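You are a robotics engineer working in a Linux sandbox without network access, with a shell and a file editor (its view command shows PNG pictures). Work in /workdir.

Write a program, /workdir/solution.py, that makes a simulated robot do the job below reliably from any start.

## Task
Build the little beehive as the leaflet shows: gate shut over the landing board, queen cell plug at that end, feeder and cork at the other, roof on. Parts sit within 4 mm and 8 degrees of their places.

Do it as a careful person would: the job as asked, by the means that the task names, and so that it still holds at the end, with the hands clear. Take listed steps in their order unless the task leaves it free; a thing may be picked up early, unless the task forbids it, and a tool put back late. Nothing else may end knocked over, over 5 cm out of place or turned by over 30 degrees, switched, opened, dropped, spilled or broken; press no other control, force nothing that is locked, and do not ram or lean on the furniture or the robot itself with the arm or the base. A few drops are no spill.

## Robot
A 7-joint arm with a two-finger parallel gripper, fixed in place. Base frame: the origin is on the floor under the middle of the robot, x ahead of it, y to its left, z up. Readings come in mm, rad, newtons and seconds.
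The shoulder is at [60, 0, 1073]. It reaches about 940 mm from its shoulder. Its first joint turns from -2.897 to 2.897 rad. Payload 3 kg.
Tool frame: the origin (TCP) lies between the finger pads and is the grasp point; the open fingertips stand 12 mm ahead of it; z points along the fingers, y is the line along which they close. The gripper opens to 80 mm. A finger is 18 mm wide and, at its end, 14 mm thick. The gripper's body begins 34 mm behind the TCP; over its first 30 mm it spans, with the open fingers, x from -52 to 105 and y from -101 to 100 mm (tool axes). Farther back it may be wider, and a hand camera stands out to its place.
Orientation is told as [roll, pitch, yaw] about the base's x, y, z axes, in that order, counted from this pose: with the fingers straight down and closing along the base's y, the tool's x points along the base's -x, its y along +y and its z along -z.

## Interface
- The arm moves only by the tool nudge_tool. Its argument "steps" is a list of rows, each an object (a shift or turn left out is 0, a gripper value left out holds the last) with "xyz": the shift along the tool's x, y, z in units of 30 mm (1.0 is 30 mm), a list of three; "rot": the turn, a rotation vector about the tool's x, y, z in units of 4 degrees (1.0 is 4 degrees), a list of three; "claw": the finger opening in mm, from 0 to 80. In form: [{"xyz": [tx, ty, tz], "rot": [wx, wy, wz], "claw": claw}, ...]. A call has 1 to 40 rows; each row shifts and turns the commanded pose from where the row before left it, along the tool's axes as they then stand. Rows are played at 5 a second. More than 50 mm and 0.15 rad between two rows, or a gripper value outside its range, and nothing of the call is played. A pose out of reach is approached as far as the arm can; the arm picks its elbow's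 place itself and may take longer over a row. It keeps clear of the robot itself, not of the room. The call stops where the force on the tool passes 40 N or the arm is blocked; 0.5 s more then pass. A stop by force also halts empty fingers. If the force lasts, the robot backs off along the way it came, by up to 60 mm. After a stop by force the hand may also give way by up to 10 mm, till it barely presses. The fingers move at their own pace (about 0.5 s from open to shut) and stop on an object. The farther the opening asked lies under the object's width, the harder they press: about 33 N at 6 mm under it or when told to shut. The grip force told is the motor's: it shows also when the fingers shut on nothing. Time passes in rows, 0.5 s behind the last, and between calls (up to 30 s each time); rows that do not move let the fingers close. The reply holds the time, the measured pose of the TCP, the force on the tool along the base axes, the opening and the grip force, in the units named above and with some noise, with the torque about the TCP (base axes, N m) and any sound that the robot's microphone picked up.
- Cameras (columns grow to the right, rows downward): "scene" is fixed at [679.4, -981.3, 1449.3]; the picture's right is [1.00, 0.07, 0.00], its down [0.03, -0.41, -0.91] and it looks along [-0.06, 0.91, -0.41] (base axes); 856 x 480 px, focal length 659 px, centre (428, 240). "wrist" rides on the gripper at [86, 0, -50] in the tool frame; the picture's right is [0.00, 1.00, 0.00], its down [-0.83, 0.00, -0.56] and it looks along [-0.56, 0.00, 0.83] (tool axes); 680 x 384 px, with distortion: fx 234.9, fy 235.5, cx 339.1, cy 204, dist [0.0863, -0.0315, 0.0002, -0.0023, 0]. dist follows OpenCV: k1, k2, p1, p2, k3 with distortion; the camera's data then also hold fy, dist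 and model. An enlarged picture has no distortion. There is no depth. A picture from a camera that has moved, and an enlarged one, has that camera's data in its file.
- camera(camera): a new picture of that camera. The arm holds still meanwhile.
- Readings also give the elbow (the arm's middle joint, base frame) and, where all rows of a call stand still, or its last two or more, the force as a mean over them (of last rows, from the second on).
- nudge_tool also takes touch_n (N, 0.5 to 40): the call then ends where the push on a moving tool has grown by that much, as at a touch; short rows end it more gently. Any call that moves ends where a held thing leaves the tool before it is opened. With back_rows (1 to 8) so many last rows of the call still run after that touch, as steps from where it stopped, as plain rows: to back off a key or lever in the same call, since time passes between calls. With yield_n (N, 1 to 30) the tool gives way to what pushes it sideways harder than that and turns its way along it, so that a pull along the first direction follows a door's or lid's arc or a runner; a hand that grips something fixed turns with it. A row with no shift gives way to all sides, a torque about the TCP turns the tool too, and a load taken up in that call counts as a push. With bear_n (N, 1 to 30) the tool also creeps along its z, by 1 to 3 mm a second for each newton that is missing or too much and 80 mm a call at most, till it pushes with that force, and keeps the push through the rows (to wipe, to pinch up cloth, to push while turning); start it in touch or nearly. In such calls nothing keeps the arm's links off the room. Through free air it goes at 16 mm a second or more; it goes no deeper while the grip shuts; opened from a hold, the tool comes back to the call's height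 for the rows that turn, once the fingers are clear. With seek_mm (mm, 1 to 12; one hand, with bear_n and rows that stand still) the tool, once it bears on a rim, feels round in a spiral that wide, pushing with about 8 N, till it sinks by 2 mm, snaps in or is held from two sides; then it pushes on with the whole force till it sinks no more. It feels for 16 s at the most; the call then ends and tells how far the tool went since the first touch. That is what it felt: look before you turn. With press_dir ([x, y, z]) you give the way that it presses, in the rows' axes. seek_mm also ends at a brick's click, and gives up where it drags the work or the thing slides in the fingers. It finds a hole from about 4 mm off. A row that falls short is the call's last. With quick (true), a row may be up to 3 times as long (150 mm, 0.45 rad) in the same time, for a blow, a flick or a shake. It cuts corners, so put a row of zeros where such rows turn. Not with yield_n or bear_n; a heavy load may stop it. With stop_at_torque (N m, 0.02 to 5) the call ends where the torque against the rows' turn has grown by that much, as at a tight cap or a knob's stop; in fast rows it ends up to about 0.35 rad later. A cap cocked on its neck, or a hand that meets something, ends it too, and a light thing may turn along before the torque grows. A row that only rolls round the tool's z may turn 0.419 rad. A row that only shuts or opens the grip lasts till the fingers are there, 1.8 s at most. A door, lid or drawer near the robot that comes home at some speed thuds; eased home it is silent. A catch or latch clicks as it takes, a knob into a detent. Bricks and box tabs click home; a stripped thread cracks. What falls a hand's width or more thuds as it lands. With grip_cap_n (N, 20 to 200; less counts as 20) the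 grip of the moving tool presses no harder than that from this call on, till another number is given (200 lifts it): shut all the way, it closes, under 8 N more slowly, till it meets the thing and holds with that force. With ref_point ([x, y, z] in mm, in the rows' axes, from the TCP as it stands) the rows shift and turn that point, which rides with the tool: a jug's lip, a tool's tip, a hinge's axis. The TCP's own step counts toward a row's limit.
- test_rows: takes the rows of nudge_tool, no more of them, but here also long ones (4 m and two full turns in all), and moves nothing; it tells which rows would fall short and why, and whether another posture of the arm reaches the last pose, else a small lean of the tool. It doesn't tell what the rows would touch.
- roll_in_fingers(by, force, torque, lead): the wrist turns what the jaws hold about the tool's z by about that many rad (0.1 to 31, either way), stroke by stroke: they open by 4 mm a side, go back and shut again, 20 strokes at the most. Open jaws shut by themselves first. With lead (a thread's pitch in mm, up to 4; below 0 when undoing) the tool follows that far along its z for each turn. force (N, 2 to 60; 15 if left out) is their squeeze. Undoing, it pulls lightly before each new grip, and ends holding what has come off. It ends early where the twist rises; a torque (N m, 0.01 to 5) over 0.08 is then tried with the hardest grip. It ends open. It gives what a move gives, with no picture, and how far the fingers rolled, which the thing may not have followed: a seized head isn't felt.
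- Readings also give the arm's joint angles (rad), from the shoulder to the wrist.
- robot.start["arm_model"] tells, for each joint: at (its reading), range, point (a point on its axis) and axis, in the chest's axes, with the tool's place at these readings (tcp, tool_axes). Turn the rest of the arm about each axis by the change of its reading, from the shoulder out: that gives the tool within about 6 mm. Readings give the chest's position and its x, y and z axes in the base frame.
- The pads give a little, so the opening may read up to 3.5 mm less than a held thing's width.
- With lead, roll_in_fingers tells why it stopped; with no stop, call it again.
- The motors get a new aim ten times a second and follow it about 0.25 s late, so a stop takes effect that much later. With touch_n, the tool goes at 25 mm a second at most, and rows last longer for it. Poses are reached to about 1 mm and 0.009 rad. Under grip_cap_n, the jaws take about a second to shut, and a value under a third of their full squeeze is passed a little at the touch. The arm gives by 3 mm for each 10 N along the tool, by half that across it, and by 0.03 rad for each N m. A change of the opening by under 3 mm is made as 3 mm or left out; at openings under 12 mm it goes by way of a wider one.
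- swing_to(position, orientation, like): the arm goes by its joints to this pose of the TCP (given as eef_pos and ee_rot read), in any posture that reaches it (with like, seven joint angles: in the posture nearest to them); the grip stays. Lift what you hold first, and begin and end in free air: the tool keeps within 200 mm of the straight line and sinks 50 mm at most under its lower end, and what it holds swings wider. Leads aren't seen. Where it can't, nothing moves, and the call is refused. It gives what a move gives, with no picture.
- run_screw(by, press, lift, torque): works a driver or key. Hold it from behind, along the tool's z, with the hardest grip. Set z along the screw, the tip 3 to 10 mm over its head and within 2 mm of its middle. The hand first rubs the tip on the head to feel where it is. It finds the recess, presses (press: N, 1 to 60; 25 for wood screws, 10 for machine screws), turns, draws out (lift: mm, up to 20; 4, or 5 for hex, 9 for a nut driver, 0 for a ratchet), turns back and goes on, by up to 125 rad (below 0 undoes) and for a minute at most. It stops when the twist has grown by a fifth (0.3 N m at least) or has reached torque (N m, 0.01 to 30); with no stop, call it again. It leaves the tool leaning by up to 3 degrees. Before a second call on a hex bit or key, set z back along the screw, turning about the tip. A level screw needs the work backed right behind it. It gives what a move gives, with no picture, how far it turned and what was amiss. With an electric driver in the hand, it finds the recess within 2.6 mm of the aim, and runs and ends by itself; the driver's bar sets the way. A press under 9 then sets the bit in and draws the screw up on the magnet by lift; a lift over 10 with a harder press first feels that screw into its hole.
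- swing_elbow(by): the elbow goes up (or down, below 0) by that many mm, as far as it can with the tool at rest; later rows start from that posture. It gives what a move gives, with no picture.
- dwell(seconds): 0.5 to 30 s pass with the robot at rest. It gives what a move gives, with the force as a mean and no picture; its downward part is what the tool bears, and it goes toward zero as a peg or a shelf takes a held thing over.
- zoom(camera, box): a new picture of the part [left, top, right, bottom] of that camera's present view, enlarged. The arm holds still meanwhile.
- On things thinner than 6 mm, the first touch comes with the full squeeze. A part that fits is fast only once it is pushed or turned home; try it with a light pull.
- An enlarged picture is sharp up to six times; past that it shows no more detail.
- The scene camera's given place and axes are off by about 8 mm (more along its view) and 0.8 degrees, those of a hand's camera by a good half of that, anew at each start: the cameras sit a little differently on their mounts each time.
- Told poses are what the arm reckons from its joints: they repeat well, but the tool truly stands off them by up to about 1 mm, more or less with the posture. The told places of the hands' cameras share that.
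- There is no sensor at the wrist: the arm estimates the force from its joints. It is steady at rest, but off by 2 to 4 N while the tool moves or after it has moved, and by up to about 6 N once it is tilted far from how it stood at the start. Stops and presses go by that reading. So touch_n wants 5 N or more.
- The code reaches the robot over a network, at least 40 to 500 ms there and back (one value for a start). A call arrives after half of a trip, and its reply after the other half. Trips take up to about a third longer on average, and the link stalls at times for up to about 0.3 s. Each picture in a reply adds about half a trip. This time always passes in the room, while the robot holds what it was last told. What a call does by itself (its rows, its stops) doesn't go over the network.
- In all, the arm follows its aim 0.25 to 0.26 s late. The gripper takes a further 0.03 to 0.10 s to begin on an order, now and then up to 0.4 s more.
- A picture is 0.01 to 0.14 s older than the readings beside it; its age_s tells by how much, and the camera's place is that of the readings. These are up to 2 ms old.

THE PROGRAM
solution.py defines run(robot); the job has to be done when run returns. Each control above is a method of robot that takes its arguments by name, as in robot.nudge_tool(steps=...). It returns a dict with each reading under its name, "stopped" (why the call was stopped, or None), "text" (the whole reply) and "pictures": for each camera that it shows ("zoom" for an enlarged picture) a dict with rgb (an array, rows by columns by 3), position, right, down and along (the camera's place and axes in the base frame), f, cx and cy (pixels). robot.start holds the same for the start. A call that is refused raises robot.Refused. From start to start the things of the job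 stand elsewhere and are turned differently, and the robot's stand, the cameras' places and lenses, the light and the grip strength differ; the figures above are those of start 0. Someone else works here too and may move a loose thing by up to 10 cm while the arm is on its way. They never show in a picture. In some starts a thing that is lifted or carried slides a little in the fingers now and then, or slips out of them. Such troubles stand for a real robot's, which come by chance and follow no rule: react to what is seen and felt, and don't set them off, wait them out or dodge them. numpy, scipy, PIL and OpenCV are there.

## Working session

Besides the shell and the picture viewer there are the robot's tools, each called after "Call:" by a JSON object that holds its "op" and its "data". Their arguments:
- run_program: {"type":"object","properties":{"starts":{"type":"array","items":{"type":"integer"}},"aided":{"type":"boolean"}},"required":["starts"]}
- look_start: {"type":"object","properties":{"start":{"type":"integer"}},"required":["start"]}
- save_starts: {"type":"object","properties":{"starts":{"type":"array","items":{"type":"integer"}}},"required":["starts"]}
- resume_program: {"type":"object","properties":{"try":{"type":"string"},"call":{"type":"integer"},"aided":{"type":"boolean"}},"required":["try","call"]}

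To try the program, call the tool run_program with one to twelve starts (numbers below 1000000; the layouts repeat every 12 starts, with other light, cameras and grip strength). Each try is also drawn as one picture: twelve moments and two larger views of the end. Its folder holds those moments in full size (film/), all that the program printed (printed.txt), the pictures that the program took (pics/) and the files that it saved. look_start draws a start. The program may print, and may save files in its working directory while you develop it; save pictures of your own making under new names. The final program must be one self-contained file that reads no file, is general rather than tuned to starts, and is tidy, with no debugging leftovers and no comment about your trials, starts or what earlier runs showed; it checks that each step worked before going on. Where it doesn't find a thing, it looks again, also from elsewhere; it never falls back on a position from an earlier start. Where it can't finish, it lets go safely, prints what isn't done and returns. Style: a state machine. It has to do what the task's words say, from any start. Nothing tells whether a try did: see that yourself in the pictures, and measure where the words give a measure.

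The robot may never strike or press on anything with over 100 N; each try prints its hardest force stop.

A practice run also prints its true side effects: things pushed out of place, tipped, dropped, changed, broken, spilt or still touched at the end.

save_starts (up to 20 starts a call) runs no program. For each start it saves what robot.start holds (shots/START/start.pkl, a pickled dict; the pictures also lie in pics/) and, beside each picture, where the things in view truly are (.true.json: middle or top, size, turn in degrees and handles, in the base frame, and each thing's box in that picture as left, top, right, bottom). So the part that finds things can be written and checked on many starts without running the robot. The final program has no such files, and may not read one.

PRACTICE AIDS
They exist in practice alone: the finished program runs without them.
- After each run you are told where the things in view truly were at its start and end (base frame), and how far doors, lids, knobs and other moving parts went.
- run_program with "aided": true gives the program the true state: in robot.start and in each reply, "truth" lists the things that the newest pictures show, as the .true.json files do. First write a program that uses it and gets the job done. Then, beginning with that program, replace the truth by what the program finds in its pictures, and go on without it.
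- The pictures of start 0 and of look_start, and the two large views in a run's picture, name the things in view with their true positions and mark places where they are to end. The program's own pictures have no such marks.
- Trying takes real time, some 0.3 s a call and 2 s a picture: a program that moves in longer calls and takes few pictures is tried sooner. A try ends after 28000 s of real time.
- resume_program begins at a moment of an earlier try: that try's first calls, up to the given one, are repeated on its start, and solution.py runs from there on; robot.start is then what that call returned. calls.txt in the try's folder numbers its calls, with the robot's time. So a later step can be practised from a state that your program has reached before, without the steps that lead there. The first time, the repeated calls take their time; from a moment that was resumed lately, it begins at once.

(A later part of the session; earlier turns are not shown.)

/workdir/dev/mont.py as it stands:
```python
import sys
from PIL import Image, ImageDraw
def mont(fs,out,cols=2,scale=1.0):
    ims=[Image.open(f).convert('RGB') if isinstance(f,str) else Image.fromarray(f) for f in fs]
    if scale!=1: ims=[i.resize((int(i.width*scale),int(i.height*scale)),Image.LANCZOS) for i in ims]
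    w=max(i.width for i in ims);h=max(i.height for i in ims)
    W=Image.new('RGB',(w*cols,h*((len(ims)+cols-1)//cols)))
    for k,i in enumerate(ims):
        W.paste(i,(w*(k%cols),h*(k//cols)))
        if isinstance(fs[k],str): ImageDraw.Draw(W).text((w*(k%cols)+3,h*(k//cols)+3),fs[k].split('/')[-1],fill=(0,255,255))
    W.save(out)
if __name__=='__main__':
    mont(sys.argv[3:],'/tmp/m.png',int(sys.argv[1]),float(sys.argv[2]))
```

```bash
cd /workdir; cat src/70_plan.py
```

```text
# ---------------------------------------------------------------- grips and places


@dataclasses.dataclass(eq=False)
class Hold:
    """A way to grip a part: the tool's pose in the part's frame, before and after the fingers shut."""
    pose: np.ndarray
    width: float
    opening: float
    cost: float = 0.0
    approach: np.ndarray = None

    def __post_init__(self):
        if self.approach is None:
            self.approach = self.pose


def pinches(point, width, opening, yaws=(0, 180), tilt=0, cost=0.0):
    """Grips from above that close along y, or along x for a yaw of 90; the hand leans by the tilt."""
    lean = turn("z", yaws[0]) @ turn("y", tilt) @ turn("z", -yaws[0])
    return [Hold(shift(*point) @ lean @ turn("z", yaw) @ DOWN, width, opening, cost) for yaw in yaws]


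def lowest_corner(tilt):
    """How far the fingers' lowest corner lies from the TCP when the hand leans: towards the lean, and down."""
    sin, cos = np.sin(np.radians(abs(tilt))), np.cos(np.radians(tilt))
    return 9 * cos - FINGERTIP * sin, FINGERTIP * cos + 9 * sin


def top_holds(top, depth, width, opening, tilts=(0, -15, 15, -30, 30), offsets=(0,)):
    """Grips on the top edge of an upright part, whose lowest corner is the depth below it."""
    holds = []
    for tilt, offset in itertools.product(tilts, offsets):
        point = offset, 0, top - depth + lowest_corner(tilt)[1]
        holds += pinches(point, width, opening, tilt=tilt, cost=abs(tilt) / 8 + abs(offset) / 12)
    return holds


def tipping_holds():
    """Grips for a feeder beyond upright reach: the far finger tips it into the leaning hand."""
    holds = []
    for hold, side, (tip, lean) in itertools.product(top_holds(83.8, 22, 20, 80, (0, -15, 15), (0, -30, 30)), SIGNS,
                                                     ((8, 10), (13, 18), (14, 23), (14, 28))):
        tipped = shift(y=9.7 * side) @ turn("x", -tip * side) @ shift(y=-9.7 * side) @ shift(*hold.pose[:3, 3])
        approach = tipped @ turn("x", (tip - lean) * side) @ shift(*-hold.pose[:3, 3]) @ hold.pose
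        holds.append(Hold(hold.pose, 20, 80, hold.cost + 4 + lean / 4, approach))
    return holds


def gate_holds():
    """Grips on the knob; across the top, clear of the wall behind the rails; and lower down, for moving it aside."""
    holds = pinches((0, -7.5, 93.5), 20, 36, cost=6)
    for tilt, point in ((0, (-13.2, 88)), (9, (-13.2, 89)), (-15, (-13.5, 88)), (-30, (-15, 87)), (-45, (-19.5, 79)),
                        (-55, (-19.5, 79))):
        holds += pinches((0, *point), 16, 34, ACROSS, tilt, abs(tilt) / 15)
    for tilt in (32, 39, 46, 51):
        ahead, depth = lowest_corner(tilt)
        holds += pinches((0, -3 - ahead, 83 - 5.5 / np.tan(np.radians(tilt)) + depth), 36, 52, ACROSS, tilt)
    for along, lean in itertools.product((68, 45, 20), (-30, -15, 0, 15, 30, 45)):
        lift = max(2, (1.8 + lowest_corner(lean)[1] - apply(STANCES["gate"], [0, 0, along])[2]) / STANCES["gate"][2, 1])
        holds += pinches((0, lift, along), 36, 52, ACROSS, 77.5 + lean, 1 + lift / 5)
    return holds


ACROSS, ALL_ROUND = (90, 270), tuple(range(0, 360, 30))


def peg_holds(width):
    """Grips on a peg's head: from above as it stands; aslant as it lies, to stand it up; or just to move it aside."""
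    holds = pinches((0, 0, 15), width, width + 14, ALL_ROUND)
    for tilt in (41, 47, 53):
        stem_hidden, stem_in_view = pinches((0, 6.8, 14), width, width + 14, ACROSS, tilt)
        holds += [stem_in_view, dataclasses.replace(stem_hidden, cost=2)]
    for skew, lean in itertools.product((0, -14, 14, -28, 28), (0, 20, 40)):
        ahead, depth = lowest_corner(lean)
        lying = turn("x", -90) @ shift(y=-7) @ turn("z", skew)
        holds += [Hold(lying @ hold.pose, width + abs(skew) / 12, width + 16, 3 + abs(skew) / 7 + lean / 20)
                  for hold in pinches((0, -ahead if lean else 0, depth - 8), width, width, ACROSS, lean)]
    return holds


HOLDS = {
    "side": top_holds(99.8, 20, 11, 30),
    "entrance": top_holds(127.9, 28, 11, 30),
    "blue": top_holds(127.9, 28, 11, 30),
    "gate": gate_holds(),
    "frame": top_holds(83.8, 12, 14, 30),
    "feeder": top_holds(83.8, 13, 20, 40, offsets=(0, -25, 25)) + tipping_holds(),
    "cover": top_holds(15.8, 10.8, 57, 67, (0, -15, 15), (0, -25, 25, -45, 45)),
    "plug": peg_holds(20) + [Hold(turn("x", -90) @ hold.pose, 42, 56, 8) for hold in pinches((0, 7, 4.5), 42, 56)],
    "cork": peg_holds(21),
    "roof": top_holds(52, 20.5, 16, 40, (0, -12, 12)),
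}
SHELVES = [("cover", (0, 0, 16), (80, 100)), *[("roof", (0, 54 * a, 28), (65, 90, 115)) for a in SIGNS],
           *[("roof", (64 * a, 0, 28), (0,)) for a in SIGNS]]
SYMMETRY = {"entrance": (0,), "gate": (0,), "plug": ALL_ROUND, "cork": ALL_ROUND}


@dataclasses.dataclass(eq=False)
class Berth:
    """Where a part is let go: a pose on its anchor, or in the room if there is none.

    The part is lined up by sight at each of the stops, which are heights over that pose, to within the
    tolerance.  It then goes down until it rests, or is let go there in the air if it is to drop.
    Above the last stop it may come in at a slant along its y axis, until its foot leans on the anchor.
    """
    anchor: Body
    place: np.ndarray
    stops: tuple
    tolerance: tuple = (0.45, 0.45)
    drop: bool = False
    opening: float = 10.0
    room: float = 1.5
    force: float = 6.0
    seated: float = 4.5
    slant: float = 0.0
    price: float = 0.0

    @property
    def pose(self):
        return self.anchor.pose @ self.place if self.anchor else self.place

    def over(self, height):
        return raised(self.pose, height) @ shift(y=self.slant * max(0, height - self.stops[-1]))

    def turns(self, yaws):
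        return [dataclasses.replace(self, place=self.place @ turn("z", yaw)) for yaw in yaws]


def standoff(tool, distance=70):
    """A pose on the hand's way down to the tool pose."""
    return shift(*distance * unit(UP - tool[:3, 2])) @ tool


def draggable(body):
    """Whether the body lies so that fingertips pressed on its top can draw it over the table."""
    return body.kind in ("roof", "cover") or (body.kind in ("gate", *PEGS) and body.pose[2, 1] > 0.9)


class Planner:
    """Chooses grips that suit both where a part is and where it is to go."""

    def __init__(self, scene):
        self.scene, self.arm = scene, scene.arm
        self.uneven = []

    def strain(self, tool):
        """How awkward the pose is for the arm; infinite if it is out of reach."""
        spare, cramp, roll = self.arm.leeway(tool)
        if spare < 4 or cramp < 0 or roll < 4 or tool[2, 2] > -0.4:
            return np.inf
        return 12 / spare + 15 / (cramp + 4) + 15 / roll + (angle_between(tool[:3, 2], -UP) / 45) ** 2

    def pick_cost(self, part, pose, hold):
        tool = pose @ hold.approach
        cost = self.strain(tool) + hold.cost
        if cost == np.inf or self.strain(standoff(tool)) == np.inf:
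            return np.inf
        hand = hand_shape(round(hold.opening))
        if apply(tool, hand.points)[:, 2].min() < self.scene.table + 0.8:
            return np.inf
        room = 25
        for distance in (0, 15, 40, 70):
            room = self.scene.room_for(hand, standoff(tool, distance), [part], room)
            if room < 2 or separation(hand, standoff(tool, distance), part.shape, pose, 2) < 1:
                return np.inf
        return cost + 8 / room if self.scene.room_for_forearm(tool, [part]) > 5 else np.inf

    def place_cost(self, part, berth, hold):
        tool = berth.pose @ hold.pose
        cost = self.strain(tool) + self.strain(raised(tool, berth.stops[0]))
        if cost == np.inf:
            return np.inf
        hand = hand_shape(round(hold.width + berth.opening))
        if apply(tool, hand.points)[:, 2].min() < self.scene.table + 0.8:
            return np.inf
        room = self.scene.room_for(hand, tool, [part])
        if room < berth.room or self.scene.room_for_forearm(tool, [part]) < 5:
            return np.inf
        return cost + 8 / max(room, 3) + berth.price

    def playable(self, pick, place):
        """Whether the robot itself agrees that it can make the moves."""
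        way = [self.arm.aim]
        for tool in (pick, place):
            high = self.arm.within_reach(raised(tool, 120), 6)
            way += self.arm.arc(way[-1], high) + [tool, high]
        return self.arm.can_follow(way[1:])

    def even(self, place):
        """Whether no part has failed to come to rest near the place."""
        return all(apart(place, spot)[0] > 90 for spot in self.uneven)

    def stages(self, part):
        """Free places where the part can be set down to be gripped anew: on the table, or on a loose flat part."""
        scene = self.scene
        stance = shift(*-apply(STANCES[part.kind], part.shape.middle)[:2]) @ STANCES[part.kind]
        near = (self.arm.aim @ part.pose if part.held else part.pose)[:3, 3]
        places = [shift(*spot) @ turn("z", yaw) for spot in scene.free_spots(near, 26) for yaw in range(0, 360, 30)]
        if part.kind == "gate":
            places = [body.pose @ shift(*spot) @ turn("z", yaw + 180 * half) for kind, spot, yaws in SHELVES
                      for body in scene.every(kind) for yaw in yaws for half in (0, 1)] + places
        for place in places:
            if self.even(place) and self.arm.polar(place)[1] < 790 and scene.room_for(part.shape, raised(place @ stance, 10), [part], 9) > 7:
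                yield Berth(None, place @ stance, (25,), tolerance=(1.5, 1.5), opening=14, room=1.2, force=5)

    def direct(self, part, picks, berths):
        """The ways from the picks straight to the berths, the best first."""
        ways = [(cost + self.place_cost(part, berth, hold), hold, berth) for hold, cost in picks for berth in berths]
        return sorted((way for way in ways if way[0] < np.inf), key=lambda way: way[0])

    def staged(self, part, picks, berths, depth=2):
        """The ways from the picks to stages from where the berths, or else such stages, can be served."""
        onward = {}
        for cost, hold, _ in self.direct(part, [(hold, 0) for hold in HOLDS[part.kind] if hold.approach is hold.pose], berths):
            onward.setdefault(hold, cost)
        ways, useful = [], []
        for stage in self.stages(part) if picks else ():
            stage.price = min([cost + self.pick_cost(part, stage.pose, hold) for hold, cost in onward.items()] + [np.inf])
            if stage.price < np.inf:
                useful.append(stage)
                ways += self.direct(part, picks[:12], [stage])[:1]
            if len(ways) >= 12:
                break
        if useful and not ways and depth > 1:
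            return self.staged(part, picks, useful[:12], depth - 1)
        return sorted(ways, key=lambda way: way[0])

    def route(self, part, berths, may_stage=True):
        """The grip and the berth or stage for the part's next move, or None."""
        picks = [(hold, self.pick_cost(part, part.pose, hold)) for hold in HOLDS[part.kind]]
        picks = sorted((pick for pick in picks if pick[1] < np.inf), key=lambda pick: pick[1])
        upright = [pick for pick in picks if pick[0].approach is pick[0].pose]
        for choose, among in ((self.direct, upright), (self.staged, picks))[:1 + may_stage]:
            for _, hold, berth in choose(part, among, berths)[:6] if among else ():
                if self.playable(part.pose @ hold.approach, berth.pose @ hold.pose):
                    return hold, berth
        return None

    def refuge(self, part, width, home):
        """Where the held part can be set down as it is now gripped: where it came from or on a stage; else None."""
        hold = Hold(inv(part.pose), width, width)
        return next((berth for berth in itertools.chain([home], self.stages(part))
                     if self.even(berth.pose) and self.place_cost(part, berth, hold) < np.inf), None)

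    def room_to_slide(self, part, offset):
        """The room round the part if it is shifted so; none if that is farther from the robot or towards the table's edge."""
        scene, middle = self.scene, part.middle + offset
        farthest = max(np.hypot(*(part.middle - self.arm.shoulder)[:2]) + 6, 760)
        if np.hypot(*(middle - self.arm.shoulder)[:2]) > farthest:
            return -np.inf
        if scene.depth_in_kit(middle) < min(scene.depth_in_kit(part.middle) - 1, -30):
            return -np.inf
        return scene.room_for(part.shape, shift(*offset) @ part.pose, [part], 8)

    def slides(self, part, berths, step=10.0):
        """First strokes of free ways over the table to where the part can be gripped, the best first; a peg rolls."""
        axes, holds = step * levelled(part.pose)[:3, :2], HOLDS[part.kind]
        room = functools.lru_cache(None)(lambda cell: self.room_to_slide(part, axes @ cell))
        if part.kind in ("roof", "cover"):
            holds = {hold for _, hold, _ in self.direct(part, [(hold, 0) for hold in holds], berths)}

        def first_stroke(path):
            least = min(map(room, path)) - 1
            return axes @ next(cell for cell in path[::-1] if cell == path[1] or all(
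                room(tuple(spot)) > least for spot in np.linspace((0, 0), cell, 12)))

        queue, seen, found = [(0.0, [(0, 0)])], set(), []
        while queue and queue[0][0] < min([450] + [25 * total for total, _ in found]):
            length, path = heapq.heappop(queue)
            if path[-1] in seen:
                continue
            seen.add(path[-1])
            cost = min([self.pick_cost(part, shift(*axes @ path[-1]) @ part.pose, hold) for hold in holds] + [np.inf])
            if cost < np.inf and length:
                found.append((cost + length / 25, path))
            for move in itertools.product((-1, 0, 1), (0,) if part.kind in PEGS else (-1, 0, 1)):
                cell = path[-1][0] + move[0], path[-1][1] + move[1]
                if cell not in seen and room(cell) > min(room((0, 0)), 0) - 1:
                    heapq.heappush(queue, (length + step * np.hypot(*move) + 3 * (8 - room(cell)), path + [cell]))
        return [first_stroke(path) for _, path in sorted(found)[:6]]

    def dragging(self, part, stroke):
        """The part, where the shut fingertips are to press on its top and how far to draw it from there; or None."""
        face = part.shape.solids[-1 if part.kind == "cover" else 0]
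        upward = part.shape.normals @ part.pose[2, :3] > 0.9
        spots = apply(part.pose, part.shape.skin[upward & (face.distance(part.shape.skin) < 0.1)])
        middle, inward = spots.mean(0), unit((self.arm.shoulder - part.middle) * (1, 1, 0))
        if part.kind in PEGS:
            middle = apply(part.pose, 7 * UP) + 10 * UP - 6 * unit(stroke)
        spans = ((spots - middle) @ inward).max(), ((spots - middle) @ unit(stroke)).max()
        leans = [(lean, 0) for lean in range(0, 50, 5)] + list(itertools.product((15, 28), range(45, 360, 45)))
        options = []
        for ahead in (spans[0] - 50, spans[0] - 30) if part.kind == "roof" else (0,):
            point = middle + ahead * inward
            way = unit(stroke) * min(np.linalg.norm(stroke) * 1.15, max(32, 1.6 * (spans[1] - ahead)))
            for (lean, side), roll in itertools.product(leans, range(-90, 181, 15)):
                tool = turn("z", heading(-inward) + side) @ turn("y", -lean) @ turn("z", roll - side) @ DOWN
                tool = shift(*point - (FINGERTIP * tool[:3, 2] * (1, 1, 0))) @ tool
                tool = raised(tool, point[2] - apply(tool, hand_shape(0).points)[:, 2].min())
                strain = max(self.strain(tool), self.strain(shift(*way) @ tool), self.strain(standoff(tool, 40)))
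                options.append((strain + abs(roll) / 400 + lean / 15 + ahead / 40, tool, way))
        for strain, tool, way in sorted(options, key=lambda option: option[0]):
            if strain < np.inf and all(self.scene.room_for(hand_shape(0), pose, [part], 5) > 4
                                       for pose in (tool, shift(*way) @ tool, standoff(tool, 40))):
                return part, tool, way
        return None

    def pulls(self, part, berths):
        """Yields bodies to drag, each with a stroke: the part itself, then loose neighbours that are in the way."""
        scene = self.scene
        if draggable(part):
            yield from ((part, stroke) for stroke in self.slides(part, berths))
        neighbours = [body for body in scene.besides(part, *scene.one("hive").riders)
                      if draggable(body) and separation(part.shape, part.pose, body.shape, body.pose, 60) < 60]
        for body in sorted(neighbours, key=lambda body: -body.shape.radius):
            scene.bodies.remove(body)
            helps = self.route(part, berths) or (draggable(part) and self.slides(part, berths))
            scene.bodies.append(body)
            strokes = [length * turn("z", yaw)[:3, 0] for length in (55, 30) for yaw in range(0, 360, 20)] if helps else []
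            least = min(self.room_to_slide(body, np.zeros(3)), 3) - 1
            gains = [(separation(part.shape, part.pose, body.shape, shift(*stroke) @ body.pose, 120), k)
                     for k, stroke in enumerate(strokes)
                     if all(self.room_to_slide(body, stroke * share) > least for share in (0.25, 0.5, 0.75, 1))]
            now = separation(part.shape, part.pose, body.shape, body.pose, 120)
            yield from ((body, strokes[k]) for gap, k in sorted(gains, reverse=True)[:4] if gap > now + 8)
```

```bash
cd /workdir; cat src/80_build.py
```

```text
# ---------------------------------------------------------------- the leaflet's steps


@dataclasses.dataclass
class Step:
    """A part and its place: on the hive, between its side walls, or on an earlier step's part.

    Where the fingers have no room at that place, the part is let go a little aside.
    """
    name: str
    kind: str
    on: str
    place: np.ndarray
    berth: dict
    aside: np.ndarray = dataclasses.field(default_factory=shift)


WALL = dict(stops=(148, 132), tolerance=(0.55, 0.55))
HUNG = dict(stops=(110, 15), opening=3.4, room=-1.5, force=5)
LOOSE = dict(tolerance=(0.7, 0.7), opening=4.4, room=-0.5, force=5)
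PEG = dict(stops=(50, 14), tolerance=(0.25, 0.25), force=8, seated=6.5)
STEPS = [
    Step("first side wall", "side", "hive", shift(66, 0, FLOOR_TOP) @ turn("z", 90), WALL),
    Step("second side wall", "side", "hive", shift(-66, 0, FLOOR_TOP) @ turn("z", 90), WALL),
    Step("entrance wall", "entrance", "hive", shift(0, -74, FLOOR_TOP), WALL),
    Step("blue wall", "blue", "hive", shift(0, 74, FLOOR_TOP), WALL),
    Step("gate", "gate", "entrance wall", shift(y=-8.65), dict(tolerance=(0.4, 1.2), drop=True, room=0.5, force=5, slant=-0.14),
         shift(0, -1.2, 85) @ turn("x", 3.7) @ shift(z=-85)),
    Step("first frame", "frame", "walls", shift(0, -45, 38), dict(LOOSE, stops=(100, 8)), shift(0, 14.5, 10)),
    Step("second frame", "frame", "walls", shift(0, -15, 38), HUNG),
    Step("third frame", "frame", "walls", shift(0, 15, 38), HUNG),
    Step("feeder", "feeder", "walls", shift(0, 45, 38), dict(LOOSE, stops=(95, 8), drop=True), shift(0, -11, 17.5)),
    Step("first cover", "cover", "walls", shift(0, -29.9, 116), dict(LOOSE, stops=(55, 8), drop=True), shift(0, 17, 4.5)),
    Step("second cover", "cover", "walls", shift(0, 29.3, 116), dict(LOOSE, stops=(40, 8), drop=True),
         shift(0, 0.6, 23) @ turn("x", 14)),
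    Step("queen cell plug", "plug", "first cover", shift(z=16), PEG),
    Step("cork", "cork", "second cover", shift(z=16), PEG),
    Step("roof", "roof", "hive", shift(z=131), dict(stops=(45,), tolerance=(0.8, 0.8))),
]

# How parts are apt to come to rest short of their places.
HITCHES = {
    "gate": [shift(z=height) for height in (10, 20, 30, 40)],
    "first frame": [shift(0, 14.5, 10)],
    "feeder": [shift(0, -11, 10)],
    "first cover": [shift(y=17)],
    "second cover": [shift(0, y + 28 * side, 8) @ turn("x", -18 * side) @ shift(0, -28 * side, -8) for y, side in ((-4, 1), (3, -1))],
    "queen cell plug": [shift(z=height) for height in (4, 9)],
    "cork": [shift(z=height) for height in (4, 9)],
}

IN_HAND = spread(1.0, 0.35, 1.0, 0.35, 1.2, 0.35)
SLID_IN_HAND = spread(6, 0.4, 6, 0.4, 8, 0.4)
SEARCH_PATTERN = [(0, 0), (0.7, 0), (-0.7, 0), (0, 0.7), (0, -0.7), (1.3, 0), (-1.3, 0), (0, 1.3), (0, -1.3)]
MOST_SETBACKS = 8


def misplacement(body, pose, goal):
    """How far the body's middle is from where the goal has it, and by how many degrees it is turned."""
    offset = apply(inv(goal) @ pose, body.shape.middle) - body.shape.middle
    if SYMMETRY.get(body.kind) is ALL_ROUND:
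        return offset, angle_between(pose[:3, 2], goal[:3, 2])
    return offset, min(apart(pose, goal @ turn("z", yaw))[1] for yaw in SYMMETRY.get(body.kind, (0, 180)))


class Builder:
    """The state machine.  Each state is a method that returns the next one."""

    def __init__(self, robot):
        self.scene = Scene(robot)
        self.arm, self.planner = self.scene.arm, Planner(self.scene)
        self.built = {}
        self.step = self.part = self.hold = self.grip = self.home = self.berth = self.once_released = None
        self.hand_views, self.trouble = [], ""
        self.setbacks = self.moves = 0

    def run(self, state=None):
        state = state or self.survey
        while state:
            try:
                log("STATE", state.__name__, self.step and self.step.name)
                state = state()
            except (Setback, self.arm.robot.Refused) as trouble:
                log("SETBACK", trouble)
                self.setbacks += 1
                self.trouble = str(trouble)
                state = self.recover if self.setbacks <= MOST_SETBACKS + 3 else self.give_up

    # -- where things belong

    @property
    def hive(self):
        return self.scene.one("hive")

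    def seat(self, step):
        """The body that the step's part goes onto, and the part's pose in that body's frame."""
        if step.on == "walls":
            first, second = (apply(inv(self.hive.pose) @ self.built[name].pose, 95 * UP)
                             for name in ("first side wall", "second side wall"))
            return self.hive, shift(*(first + second)[:2] / 2) @ turn("z", heading(first - second)) @ step.place
        return self.built.get(step.on, self.hive), step.place

    def berths(self):
        """Where the part may be let go.  The gate's foot is led along its wall into the rails, where it slides home."""
        step, part = self.step, self.part
        anchor, place = self.seat(step)
        upright = (part.pose[2, 2] > 0.9) if not part.held else (abs(part.pose[2, 2]) > 0.93)
        if part.kind == "gate":
            place = inv(self.hive.pose) @ anchor.pose @ place @ step.aside
            return [Berth(self.hive, raised(place, height), (135 - height, 61 - height), price=height, **step.berth)
                    for height in (45, 46.3, 47.5)]
        if part.kind in PEGS and not upright:
            return Berth(anchor, raised(place, 4.5), (45, 24), (0.35, 0.35), drop=True, opening=6, room=1).turns(range(0, 360, 15))
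        return Berth(anchor, place @ step.aside, **step.berth).turns(SYMMETRY.get(part.kind, (0, 180)))

    # -- states

    def survey(self):
        self.scene.survey()
        return self.choose

    def choose(self):
        """Takes the leaflet's next step and the nearest loose part for it."""
        checkpoint(self)
        self.step = next((step for step in STEPS if step.name not in self.built), None)
        self.part, self.setbacks, self.moves = None, 0, 0
        return self.locate if self.step else self.finish

    def locate(self):
        """Makes sure that a part for the step is known; one that may lie in many ways gets a close look."""
        scene, kind = self.scene, self.step.kind
        if self.part is None:
            loose = [body for body in scene.every(kind) if body not in self.built.values()]
            if not loose:
                scene.take_stock(scene.sweep(turned=-6 if self.setbacks % 2 else 4))
                raise Setback(f"the {self.step.name} was not in sight")
            self.part = min(loose, key=self.effort)
        if kind in ("gate", *PEGS):
            self.sight(self.part, scene.views_of(self.part, None, 200, 35))
        return self.plan

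    def effort(self, body):
        """Orders loose parts of one kind: those that can be gripped as they lie first, then the nearer."""
        blocked = all(self.planner.pick_cost(body, body.pose, hold) == np.inf for hold in HOLDS[body.kind])
        return blocked, np.linalg.norm(body.middle - self.arm.shoulder)

    def plan(self):
        self.moves += 1
        if self.moves > 12:
            raise Setback(f"the {self.step.name} does not get to its place")
        route = self.planner.route(self.part, self.berths(), self.part.kind != "roof")
        if route:
            self.hold, self.berth = route
            self.once_released = self.check if self.berth.anchor else self.locate
            log("  route hold", six(self.hold.approach), "tool polar", self.arm.polar(self.part.pose @ self.hold.approach),
                "berth", self.berth.anchor and self.berth.anchor.kind, self.arm.polar(self.berth.pose @ self.hold.pose))
            return self.grasp
        return self.drag

    def sight(self, body, views, distance=3, angle=3):
        """Fits a resting body to new pictures, as it rested before or as it may have tilted."""
        before, lean = body.pose, LEANS.get(body.kind, 0.1)
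        if body.kind not in RACKED:
            body.put(self.scene.rested(body))
        fit_either(body, views, self.scene.bodies, spread(distance, distance, 0.4, *[min(lean, 0.7)] * 2, angle),
                   spread(distance, distance, 2.5, *[max(lean, 2)] * 2, angle), 0.18)
        merit = merit_of(body, views, self.scene.bodies)
        log("  sight", body.kind, round(merit, 2), six(inv(before) @ body.pose))
        overlay(views[-1], self.scene.bodies, "sight_" + body.kind)
        if merit < FOUND:
            body.put(before)
            raise Setback(f"the {body.kind} is not where it was")
        sunk = self.scene.table - apply(body.pose, body.shape.points)[:, 2].min()
        if body.kind in PEGS and body.pose[2, 2] > 0.98:
            sunk = self.scene.rested(body)[2, 3] - body.pose[2, 3]
        body.put(raised(body.pose, max(0, sunk)))

    def grasp(self):
        """Looks at the part once more from just above it, grips it and lifts it."""
        scene, arm, part, hold = self.scene, self.arm, self.part, self.hold
        arm.fingers(hold.opening)
        scene.travel(standoff(part.pose @ hold.approach))
        for _ in range(3):
            before = part.pose
            self.sight(part, [scene.shoot(part)])
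            if max(apart(before, part.pose)) < 3:
                break
            if self.planner.pick_cost(part, part.pose, hold) == np.inf:
                return self.plan
            arm.go(standoff(part.pose @ hold.approach), rest=1)
        tool = part.pose @ hold.approach
        arm.go(standoff(tool, 28))
        if not arm.feel(tool, 8, 25):
            arm.move(standoff(tool))
            raise Setback(f"the fingers met something at the {self.step.name}")
        arm.fingers(0)
        log("  gap", arm.gap)
        if not -4.5 < arm.gap - hold.width < 2.5:
            arm.fingers(hold.opening)
            arm.move(standoff(tool))
            raise Setback(f"the fingers missed the {self.step.name}")
        if part in self.hive.riders:
            self.hive.riders.remove(part)
        else:
            self.home = Berth(None, part.pose, (35,), (0.7, 0.7), opening=hold.opening - hold.width, room=1, force=5)
        self.grip = part.pose = inv(hold.pose)
        self.hand_views = []
        part.held = True
        arm.go(raised(tool, 35), speed=60)
        return self.carry

    def still_held(self):
        if self.arm.gap < self.hold.width - 6:
            self.part.pose, self.part.held = self.arm.pose @ self.part.pose, False
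            raise Setback(f"the {self.step.name} slipped out of the fingers")

    def tool_for(self, height, offset=(0, 0)):
        return self.berth.over(height) @ shift(*offset) @ inv(self.part.pose)

    def carry(self):
        """Takes the part over its berth; it comes down to the hive only if that is still in its place."""
        scene, tool = self.scene, self.tool_for(self.berth.stops[0])
        self.still_held()
        if self.berth.anchor and self.part.kind != "roof":
            scene.travel(self.arm.within_reach(scene.lifted(tool, CRUISE - 6), 4))
            self.still_held()
            scene.confirm(self.hive, [scene.shoot(self.hive)])
        scene.travel(self.tool_for(self.berth.stops[0]))
        return self.insert

    def sight_in_hand(self, view):
        """Fits the held part to the picture, as it was gripped or as it may have slid since."""
        part, bodies = self.part, self.scene.bodies
        part.pose = self.grip
        if fit_either(part, [view], bodies, IN_HAND, SLID_IN_HAND):
            log("  SLID")
            self.grip, self.hand_views = part.pose, []
        self.hand_views = self.hand_views[:2] + [view]
        settle({part: IN_HAND}, self.hand_views, bodies)
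        return edge_share(part, [view], bodies)

    def line_up(self, height, offset):
        """Brings the held part over its berth, by pictures that show both."""
        scene, part, berth = self.scene, self.part, self.berth
        for share in (1, 0.8, 0.6, 0.6, 0.6):
            self.arm.go(blend(self.arm.aim, self.tool_for(height, offset), share), speed=90, rest=1)
            self.still_held()
            mouth = Body(part.kind, raised(berth.pose, berth.stops[-1] - 10))
            view = scene.shoot(part, mouth, margin=30)
            last = height == berth.stops[-1]
            merit = 0 if last and berth.slant else self.sight_in_hand(view)
            moved, seen = np.zeros(6), 0
            if berth.anchor and part.kind != "roof":
                start = berth.anchor.pose
                seen = fit(berth.anchor, [view], scene.bodies, on_table(1.5, 0.7))
                moved = six(inv(start) @ berth.anchor.pose)
            error = inv(self.tool_for(height, offset) @ part.pose) @ view.tool @ part.pose
            points = part.shape.points[part.shape.points[:, 2] < part.shape.low[2] + 5] if berth.anchor else part.shape.points
            miss = abs(apply(error, points) - points)[:, :2].max(0)
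            log("  line", round(height), "miss", miss, six(error), "merit %.2f" % merit, "grip", six(part.pose @ self.hold.pose), "anchor %.2f" % seen, moved[[0, 1, 5]])
            overlay(view, scene.bodies, "line_" + part.kind)
            if (miss < np.minimum(np.multiply(berth.tolerance, 1 if last else 4), 2)).all():
                return

    def insert(self):
        """Lines the part up and feels its way down; where it catches, tries again a little to the side."""
        arm, berth = self.arm, self.berth
        for height in berth.stops[:-1]:
            self.line_up(height, (0, 0))
        for offset in SEARCH_PATTERN if berth.anchor else SEARCH_PATTERN[:1]:
            self.line_up(berth.stops[-1], offset)
            start = arm.aim
            end = raised(start, self.tool_for(0 if berth.drop else -3)[2, 3] - start[2, 3])
            for force in (berth.force, berth.force + 5):
                arm.feel(end, force, 25)
                self.still_held()
                height = arm.pose[2, 3] - self.tool_for(0)[2, 3]
                log("  down", offset, "height %.1f" % height, arm.force)
                if height < berth.seated:
                    return self.release
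                if height > berth.stops[-1] - 8:
                    break
            arm.go(start, speed=60)
        if not berth.anchor:
            self.planner.uneven.append(berth.pose)
        raise Setback(f"the {self.step.name} does not go in")

    def release(self):
        arm, part, berth = self.arm, self.part, self.berth
        arm.fingers(self.hold.width + berth.opening)
        part.pose, part.held = berth.pose, False
        if berth.anchor:
            self.hive.riders.append(part)
        arm.go(raised(arm.aim, 25), speed=50)
        arm.go(self.arm.within_reach(raised(arm.aim, 45), 4), rest=1)
        return self.once_released

    def measure(self):
        """Looks at the part on the hive from two sides; tells how far it is from its place."""
        scene, part = self.scene, self.part
        released = inv(self.hive.pose) @ part.pose
        anchor, place = self.seat(self.step)
        part.pose = anchor.pose @ place
        small = part.shape.radius < 40
        views = scene.views_of(part, None, 200 if small else 240, 75 if small else 55, 8)
        scene.confirm(self.hive, views)
        anchor, place = self.seat(self.step)
        goal, results = anchor.pose @ place, []
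        for guess in (goal, self.hive.pose @ released, *(goal @ hitch for hitch in HITCHES.get(self.step.name, ()))):
            part.pose = guess
            fit_either(part, views, scene.bodies, spread(1.5, 1.5, 1.5, 0.3, 0.3, 1), spread(2, 2, 3, 3, 3, 2))
            results.append((merit_of(part, views, scene.bodies) + 0.03 * (guess is goal), part.pose))
        merit, part.pose = max(results, key=lambda result: result[0])
        offset, angle = misplacement(part, part.pose, goal)
        log("  measure", np.round([m for m, _ in results], 2), offset, round(angle, 1))
        for k, view in enumerate(views):
            overlay(view, scene.bodies, "check%d_%s" % (k, part.kind))
        if merit < 0.5:
            self.hive.riders.remove(part)
            raise Setback(f"the {self.step.name} is not at its place")
        return offset, angle

    def check(self):
        """Accepts the step, or chooses how to set the part right."""
        offset, angle = self.measure()
        leeway = 1.25 if self.moves > 2 else 1
        if np.linalg.norm([*offset[:2], max(offset[2], 0)]) < 2.9 * leeway and angle < 5 * leeway:
            self.built[self.step.name] = self.part
            return self.choose
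        self.moves += 1
        if self.moves > 12:
            raise Setback(f"the {self.step.name} does not get to its place")
        if self.step.on == "walls" and np.linalg.norm(offset) < 30:
            return self.centre if abs(offset[0]) > max(2, *abs(offset[1:])) and self.part.kind != "cover" else self.shove
        if np.linalg.norm(offset[:2]) < 4 and angle < 8 and self.part.kind in ("gate", *PEGS):
            return self.press
        return self.locate

    def push(self, goal, start, end, tips, opening):
        """Lowers the fingertips to the height at the start and pushes on to the end, both in the goal's frame."""
        scene, arm = self.scene, self.arm
        spots = start, end, end + 4 * unit(start - end)
        tools = [[goal @ shift(*spot, tips + FINGERTIP) @ turn("z", yaw) @ DOWN for spot in spots] for yaw in ACROSS]
        start, end, back = min(tools, key=lambda poses: self.planner.strain(poses[0]))
        arm.fingers(opening)
        scene.travel(raised(start, 50))
        scene.confirm(self.hive, [scene.shoot(self.hive)])
        arm.go(raised(start, 22))
        if arm.feel(start, 6, 25):
            arm.feel(end, 10, 12)
            log("  shoved", arm.force, six(inv(end) @ arm.pose))
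            arm.move(back, speed=30)
        arm.go(raised(arm.aim, 60))
        return self.check

    def shove(self):
        """Pushes a part along the side walls, with the sides of the open fingers, until it is home."""
        part, (anchor, place) = self.part, self.seat(self.step)
        relative = inv(anchor.pose @ place) @ part.pose
        points, way = apply(relative, part.shape.cloud), -np.sign(apply(relative, part.shape.middle)[1])
        tips = (135.5 if self.step.name == "second cover" else 126) - place[2, 3]
        points = points[(points[:, 2] > tips) & (abs(points[:, 0]) < 45)]
        if not len(points):
            return self.locate
        start, end = (points[:, 1] * way).min() - 13, (part.shape.points[:, 1] * way).min() - 8.3
        return self.push(anchor.pose @ place, np.array([0, way * start]), np.array([0, way * end]), tips, 44)

    def centre(self):
        """Pushes a hanging part, by the ear that sticks out of the side wall, to the hive's middle."""
        anchor, place = self.seat(self.step)
        offset = apply(inv(anchor.pose @ place) @ self.part.pose, self.part.shape.middle)[0]
        end = np.array([np.sign(offset) * 86.0, 0])
        return self.push(anchor.pose @ place, end + (offset + 4 * np.sign(offset), 0), end, 76, 0)

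    def press(self):
        """Presses a part home with the shut fingers."""
        scene, arm, part = self.scene, self.arm, self.part
        anchor, place = self.seat(self.step)
        point, end = (apply(pose, [0, -11 if part.kind == "gate" else 0, part.shape.high[2]]) for pose in (part.pose, anchor.pose @ place))
        yaws = ACROSS if part.kind == "gate" else ALL_ROUND
        tools = [shift(*point + FINGERTIP * UP) @ turn("z", heading(self.hive.pose[:3, 0]) + yaw) @ DOWN for yaw in yaws]
        tool = min(tools, key=lambda pose: self.planner.strain(pose) - scene.room_for(hand_shape(0), raised(pose, -8), [part]) / 5)
        arm.fingers(0)
        scene.travel(raised(tool, 45))
        arm.go(raised(tool, 6))
        arm.feel(raised(tool, end[2] - point[2] - 12), 10 if part.kind == "gate" else min(15 + 8 * self.moves, 39), 15)
        log("  pressed", arm.force, six(inv(tool) @ arm.pose))
        arm.go(raised(tool, 60))
        return self.check

    def drag(self):
        """Draws the part, if it is out of reach or hemmed in, or else a neighbour over the table by its top."""
        scene, arm = self.scene, self.arm
        choices = itertools.starmap(self.planner.dragging, self.planner.pulls(self.part, self.berths()))
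        part, tool, stroke = next(filter(None, choices), (None, None, None))
        if part is None:
            raise Setback(f"there is no grip on the {self.step.name}")
        log("  drag", part.kind, arm.polar(tool), stroke)
        arm.fingers(0)
        scene.travel(standoff(tool, 40))
        before = part.pose
        self.sight(part, [scene.shoot(part)])
        if max(apart(before, part.pose)) > 8:
            return self.plan
        arm.go(raised(tool, 8))
        arm.feel(raised(tool, -6), 5, 15)
        down = (inv(arm.aim)[:3, :3] @ -UP).tolist()
        arm.follow([arm.aim] * 4 + divide(arm.aim, [shift(*stroke) @ arm.aim], 6), bear_n=7 if part.kind in PEGS else 10, press_dir=down)
        arm.aim = arm.pose
        arm.move(raised(arm.aim, 20))
        arm.move(standoff(arm.aim, 50))
        start = part.pose
        part.pose = shift(*stroke * (0.5 if part.kind in PEGS else 0.85)) @ part.pose
        self.sight(part, scene.views_of(part, (0,), 240, 40), 10, 5)
        log("  dragged", (part.pose - start)[:3, 3], six(inv(start) @ part.pose)[3:])
        return self.plan

    def recover(self):
        """Sets a held part down, gets the hand clear and finds the hive and the part anew."""
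        scene, arm, part = self.scene, self.arm, self.part
        if scene.load:
            self.still_held()
            arm.move(arm.within_reach(scene.lifted(arm.aim, CRUISE), 4), speed=60)
            self.berth, self.once_released = self.planner.refuge(part, self.hold.width, self.home), self.recover
            if not self.berth:
                raise Setback(f"there is no place to set the {self.step.name} down")
            return self.carry
        arm.move(arm.within_reach(scene.lifted(arm.aim, CRUISE), 4), speed=100)
        if self.setbacks > MOST_SETBACKS:
            return self.give_up
        if abs(arm.joints[2]) > 1:
            arm.move(scene.lifted(arm.aim, CRUISE + 170))
            arm.untwine()
        if not self.step:
            return self.survey
        if fit(self.hive, scene.views_of(self.hive, (0,), 300), scene.bodies, on_table(3, 1.5)) < STILL_THERE:
            scene.refind(self.hive)
        if part in self.hive.riders:
            return self.check
        if part:
            scene.refind(part)
            log("  refound", part.middle, part.pose[:3, 2])
        return self.locate

    def finish(self):
        self.arm.move(self.arm.within_reach(self.scene.lifted(self.arm.aim, CRUISE + 80)))
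        print("The hive is built.")

    def give_up(self):
        """Lets go of a held part where it first touches below, and tells what is not done."""
        scene, arm = self.scene, self.arm
        with contextlib.suppress(arm.robot.Refused):
            if scene.load:
                arm.feel(raised(arm.aim, -scene.lowest(arm.aim) - 3), 5, 25)
                arm.fingers(self.hold.width + 8)
            arm.move(raised(arm.aim, 100), speed=60)
        print("Not done:", ", ".join(step.name for step in STEPS if step.name not in self.built), "-", self.trouble)


def run(robot):
    Builder(robot).run()
```

```bash
cd /workdir; cat dev/devtail.py; cat mk lgs; grep -n "drag" runs/024_start76/log.txt | cut -c1-150; cat dev/sim.py | head -80
```

```text
# ---- dev instrumentation
import pickle as _pk, time as _time, os as _os
from PIL import Image as _Im
_LOG=open('log.txt','w');_T0=_time.time();_N=[0]
np.set_printoptions(precision=2,suppress=True,linewidth=200)
def log(*a):
    print('[%d %ds]'%(_N[0],_time.time()-_T0),*a,file=_LOG,flush=True)
class _Spy:
    def __init__(s,r): s.r=r;s.start=r.start;s.Refused=r.Refused;s.truth=r.start.get('truth')
    def __getattr__(s,n):
        f=getattr(s.r,n)
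        def g(**k):
            _N[0]+=1;rep=f(**k)
            if rep.get('truth'): s.truth=rep['truth']
            if rep.get('stopped'): log('  stop:',rep['stopped'],np.round(rep['ft_force'],1))
            if n=='nudge_tool' and ('short' in rep['text'] or DEV.get('verbose')): log('  text:',rep['text'][:300].replace(chr(10),' | '))
            return rep
        return g
def six(T):
    u=untwist(T);return np.r_[u[:3],np.degrees(u[3:])]
def overlay(view,bodies,name,k=2):
    im=cv2.resize(np.clip(view.image,0,255).astype('u1'),None,fx=k,fy=k,interpolation=cv2.INTER_CUBIC)
    for b in bodies:
        if b.kind in('rack',): continue
        for u in Outline(b,view,bodies).spots(): cv2.circle(im,(int((u[0]+.5)*k),int((u[1]+.5)*k)),1,(255,0,255) if b.held else (0,255,255),-1)
    _Im.fromarray(im).save('v%03d_%s.jpg'%(_N[0],name),quality=88)
def checkpoint(b):
    sc=b.scene;c=sc.camera;ix=sc.bodies.index
    _pk.dump(dict(bodies=[(x.kind,x.pose,[ix(r) for r in x.riders]) for x in sc.bodies],built={k:ix(v) for k,v in b.built.items()},table=sc.table,bearing=sc.bearing,outposts=sc.outposts,ground=sc.ground,
        error=c.error,seat=c.seat,tone=c.table_tone,lens={k:(v if k!='rgb' else np.zeros(v.shape,'u1')) for k,v in c.lens.items()},shoulder=b.arm.shoulder),open('ck%d.pkl'%(_N[0]+_BASE[0]),'wb'))
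    log('CHECKPOINT',_N[0]+_BASE[0],len(b.built),'table %.1f'%sc.table)
_BASE=[0]
def restore(robot,path):
    d=_pk.load(open(path,'rb'));_BASE[0]=int(path.split('ck')[-1][:-4])
    rep=robot.dwell(seconds=.5);st=dict(robot.start);st.update(rep)
    st['pictures']=dict(wrist=d['lens'],scene=dict(position=[0,0,2000.],along=[.1,0,-1.]));st['arm_model']=dict(point=[d['shoulder']-st['chest position']]);robot.start=st
    b=Builder(robot);sc=b.scene;c=sc.camera
    sc.bodies=[Body(k if k!='rack' else 'cork',p if k!='rack' else shift(z=-999)) for k,p,_ in d['bodies']]
    for x,(_,_,r) in zip(sc.bodies,d['bodies']): x.riders=[sc.bodies[i] for i in r]
    b.built={k:sc.bodies[i] for k,i in d['built'].items()};sc.table=d['table'];sc.bearing=d['bearing'];sc.outposts=d['outposts'];sc.ground=d.get('ground',cv2.convexHull(np.float32(sc.outposts)))
    sc.bodies=[x for x in sc.bodies if x.pose[2,3]>0]
    c.error,c.seat,c.table_tone=d['error'],d['seat'],d['tone'];c.seats=[0]*20
    return b
def run(robot):
    robot=_Spy(robot)
    global MOST_SETBACKS
    MOST_SETBACKS=DEV.get('setbacks',MOST_SETBACKS)
    if DEV.get('steps'): del STEPS[DEV['steps']:]
    if DEV.get('ck'): b=restore(robot,DEV['ck']);b.run(b.choose)
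    else: Builder(robot).run()
#!/bin/sh
# ./mk "dict(steps=4,setbacks=1,ck='/workdir/runs/x/ck33.pkl')"
cd /workdir; (cat src/*.py dev/devtail.py; echo "DEV=${1:-dict()}") > solution.py; python3 -m py_compile solution.py && wc -l solution.py
#!/bin/sh
# ./lgs RUN 'pattern' [lines] : log from the first line that matches
n=$(grep -n "$2" runs/$1*/log.txt | head -1 | cut -d: -f1)
tail -n +$n runs/$1*/log.txt | grep -v -e elbow -e "  off " -e "as was asked" -e "STATE \(locate\|plan\|carry\|release\|choose\|insert\)" | sed -e 's/ \+/ /g' -e 's/\[ /[/g' | cut -c1-${W:-175} | head -${3:-40}
305:[409 906s] STATE drag queen cell plug
306:[409 930s]   drag plug [ 21.18 553.85 778.31   0.35   0.34  88.85] [31.87  2.92  0.  ]
318:[437 966s] STATE drag queen cell plug
319:[437 976s]   drag plug [ 21.25 550.66 778.3    0.35   0.34  88.85] [31.85  3.05  0.  ]
324:[449 992s]   dragged [ 4.53  1.14 -0.08] [-0.4   0.12 -0.31]
326:[449 992s] STATE drag queen cell plug
327:[449 1000s]   drag plug [ 21.11 555.62 778.31   0.35   0.34  88.86] [31.84  3.23  0.  ]
332:[461 1018s]   dragged [ 3.24  1.58 -0.05] [-1.03  0.29  0.58]
334:[461 1018s] STATE drag queen cell plug
335:[461 1028s]   drag plug [ 21.   559.68 778.41   0.35   0.34  88.87] [31.82  3.38  0.  ]
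340:[473 1045s]   dragged [-1.56  2.45 -0.02] [-0.    0.58 -0.23]
342:[473 1046s] STATE drag queen cell plug
343:[473 1058s]   drag plug [ 21.18 559.69 778.32   0.35   0.34  88.87] [31.81  3.46  0.  ]
348:[485 1077s]   dragged [-0.    2.63  0.12] [-0.24 -0.07  0.03]
350:[485 1077s] STATE drag queen cell plug
351:[485 1084s]   drag plug [ 21.14 561.06 778.49   0.35   0.34  88.87] [31.84  3.19  0.  ]
356:[497 1102s]   dragged [-2.96  2.39  0.03] [-0.02  0.2  -0.4 ]
358:[497 1102s] STATE drag queen cell plug
359:[497 1111s]   drag plug [ 21.2  559.5  778.36   0.35   0.34  88.87] [31.84  3.22  0.  ]
371:[526 1152s] STATE drag queen cell plug
372:[526 1161s]   drag plug [ 21.02 559.61 778.31   0.35   0.34  88.87] [31.84  3.16  0.  ]
377:[538 1179s]   dragged [ 8.51  1.74 -0.08] [-0.45  0.22 -0.11]
463:[661 1338s] STATE drag roof
464:[661 1340s]   drag roof [ 10.54 810.54 781.75   0.    -0.17   0.  ] [-37.47 -21.4    0.  ]
469:[672 1355s]   dragged [-18.71  -5.05  -0.04] [ 0.16 -0.01  4.22]
471:[672 1355s] STATE drag roof
472:[672 1358s]   drag roof [ 10.46 788.54 781.46  -0.    -0.09  -0.  ] [-89.33   9.32   0.  ]
485:[694 1380s] STATE drag roof
486:[694 1382s]   drag roof [ 10.47 788.59 780.19  -0.    -0.09  -0.  ] [-89.33   9.3    0.  ]
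491:[705 1397s]   dragged [-82.12   7.26   0.05] [-0.13  0.1  -1.53]
# dev: offline planner harness:  exec(open('dev/sim.py').read()); b=offline('runs/x/ck150.pkl')
import sys,glob,os,pickle,time; sys.path.insert(0,'/workdir/dev')
from mont import mont
os.chdir('/tmp')
for _f in sorted(glob.glob('/workdir/src/*.py'))+['/workdir/dev/devtail.py']: exec(compile(open(_f).read(),_f,'exec'))
DEV={}
def log(*a): print(*a)
class Fake:
    class Refused(Exception): pass
    def __init__(s):
        s.start=pickle.load(open('/workdir/shots/0/start.pkl','rb'))
    def dwell(s,**k): return {k:v for k,v in s.start.items() if k not in('pictures',)}
    def test_rows(s,**k): return {}
def offline(path): return restore(Fake(),os.path.join('/workdir',path))
def why(b,part,berths):
    P=b.planner
    for h in HOLDS[part.kind]:
        tool=part.pose@h.approach;hand=hand_shape(round(h.opening))
        print(six(h.approach).round(),'pick %.1f'%P.pick_cost(part,part.pose,h),'strain %.1f'%P.strain(tool),'low %.1f'%(apply(tool,hand.points)[:,2].min()-b.scene.table),'room %.1f'%b.scene.room_for(hand,tool,[part]),
          'self %.1f'%min(separation(hand,standoff(tool,d),part.shape,part.pose,9) for d in (0,15,40)),'place',np.round([P.place_cost(part,x,h) for x in berths[:4]],1),b.arm.polar(tool).round(1))
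def topview(b,extra=(),k=0.9,size=(760,900)):
    R=turn('z',-heading(b.hive.middle-b.arm.shoulder));im=np.full((size[0],size[1],3),255,'u1')
    def px(p): q=apply(R,np.atleast_2d(p)-b.arm.shoulder);return np.c_[size[1]/2-q[:,1]*k,size[0]-(q[:,0]-280)*k].astype(np.int32)
    for shape,pose,col,name in [(x.shape,x.pose,(0,0,0) if x.kind!='rack' else (180,180,180),x.kind) for x in b.scene.bodies]+list(extra):
        for so in shape.solids:
            c=apply(pose,[(x,y,z) for x,y in so.outline for z in(so.bottom,so.top)]);cv2.polylines(im,[cv2.convexHull(px(c))],True,col,1)
    cv2.polylines(im,[px(np.c_[b.scene.ground[:,0],np.zeros(len(b.scene.ground))])],True,(0,200,0),1)
    return im
```

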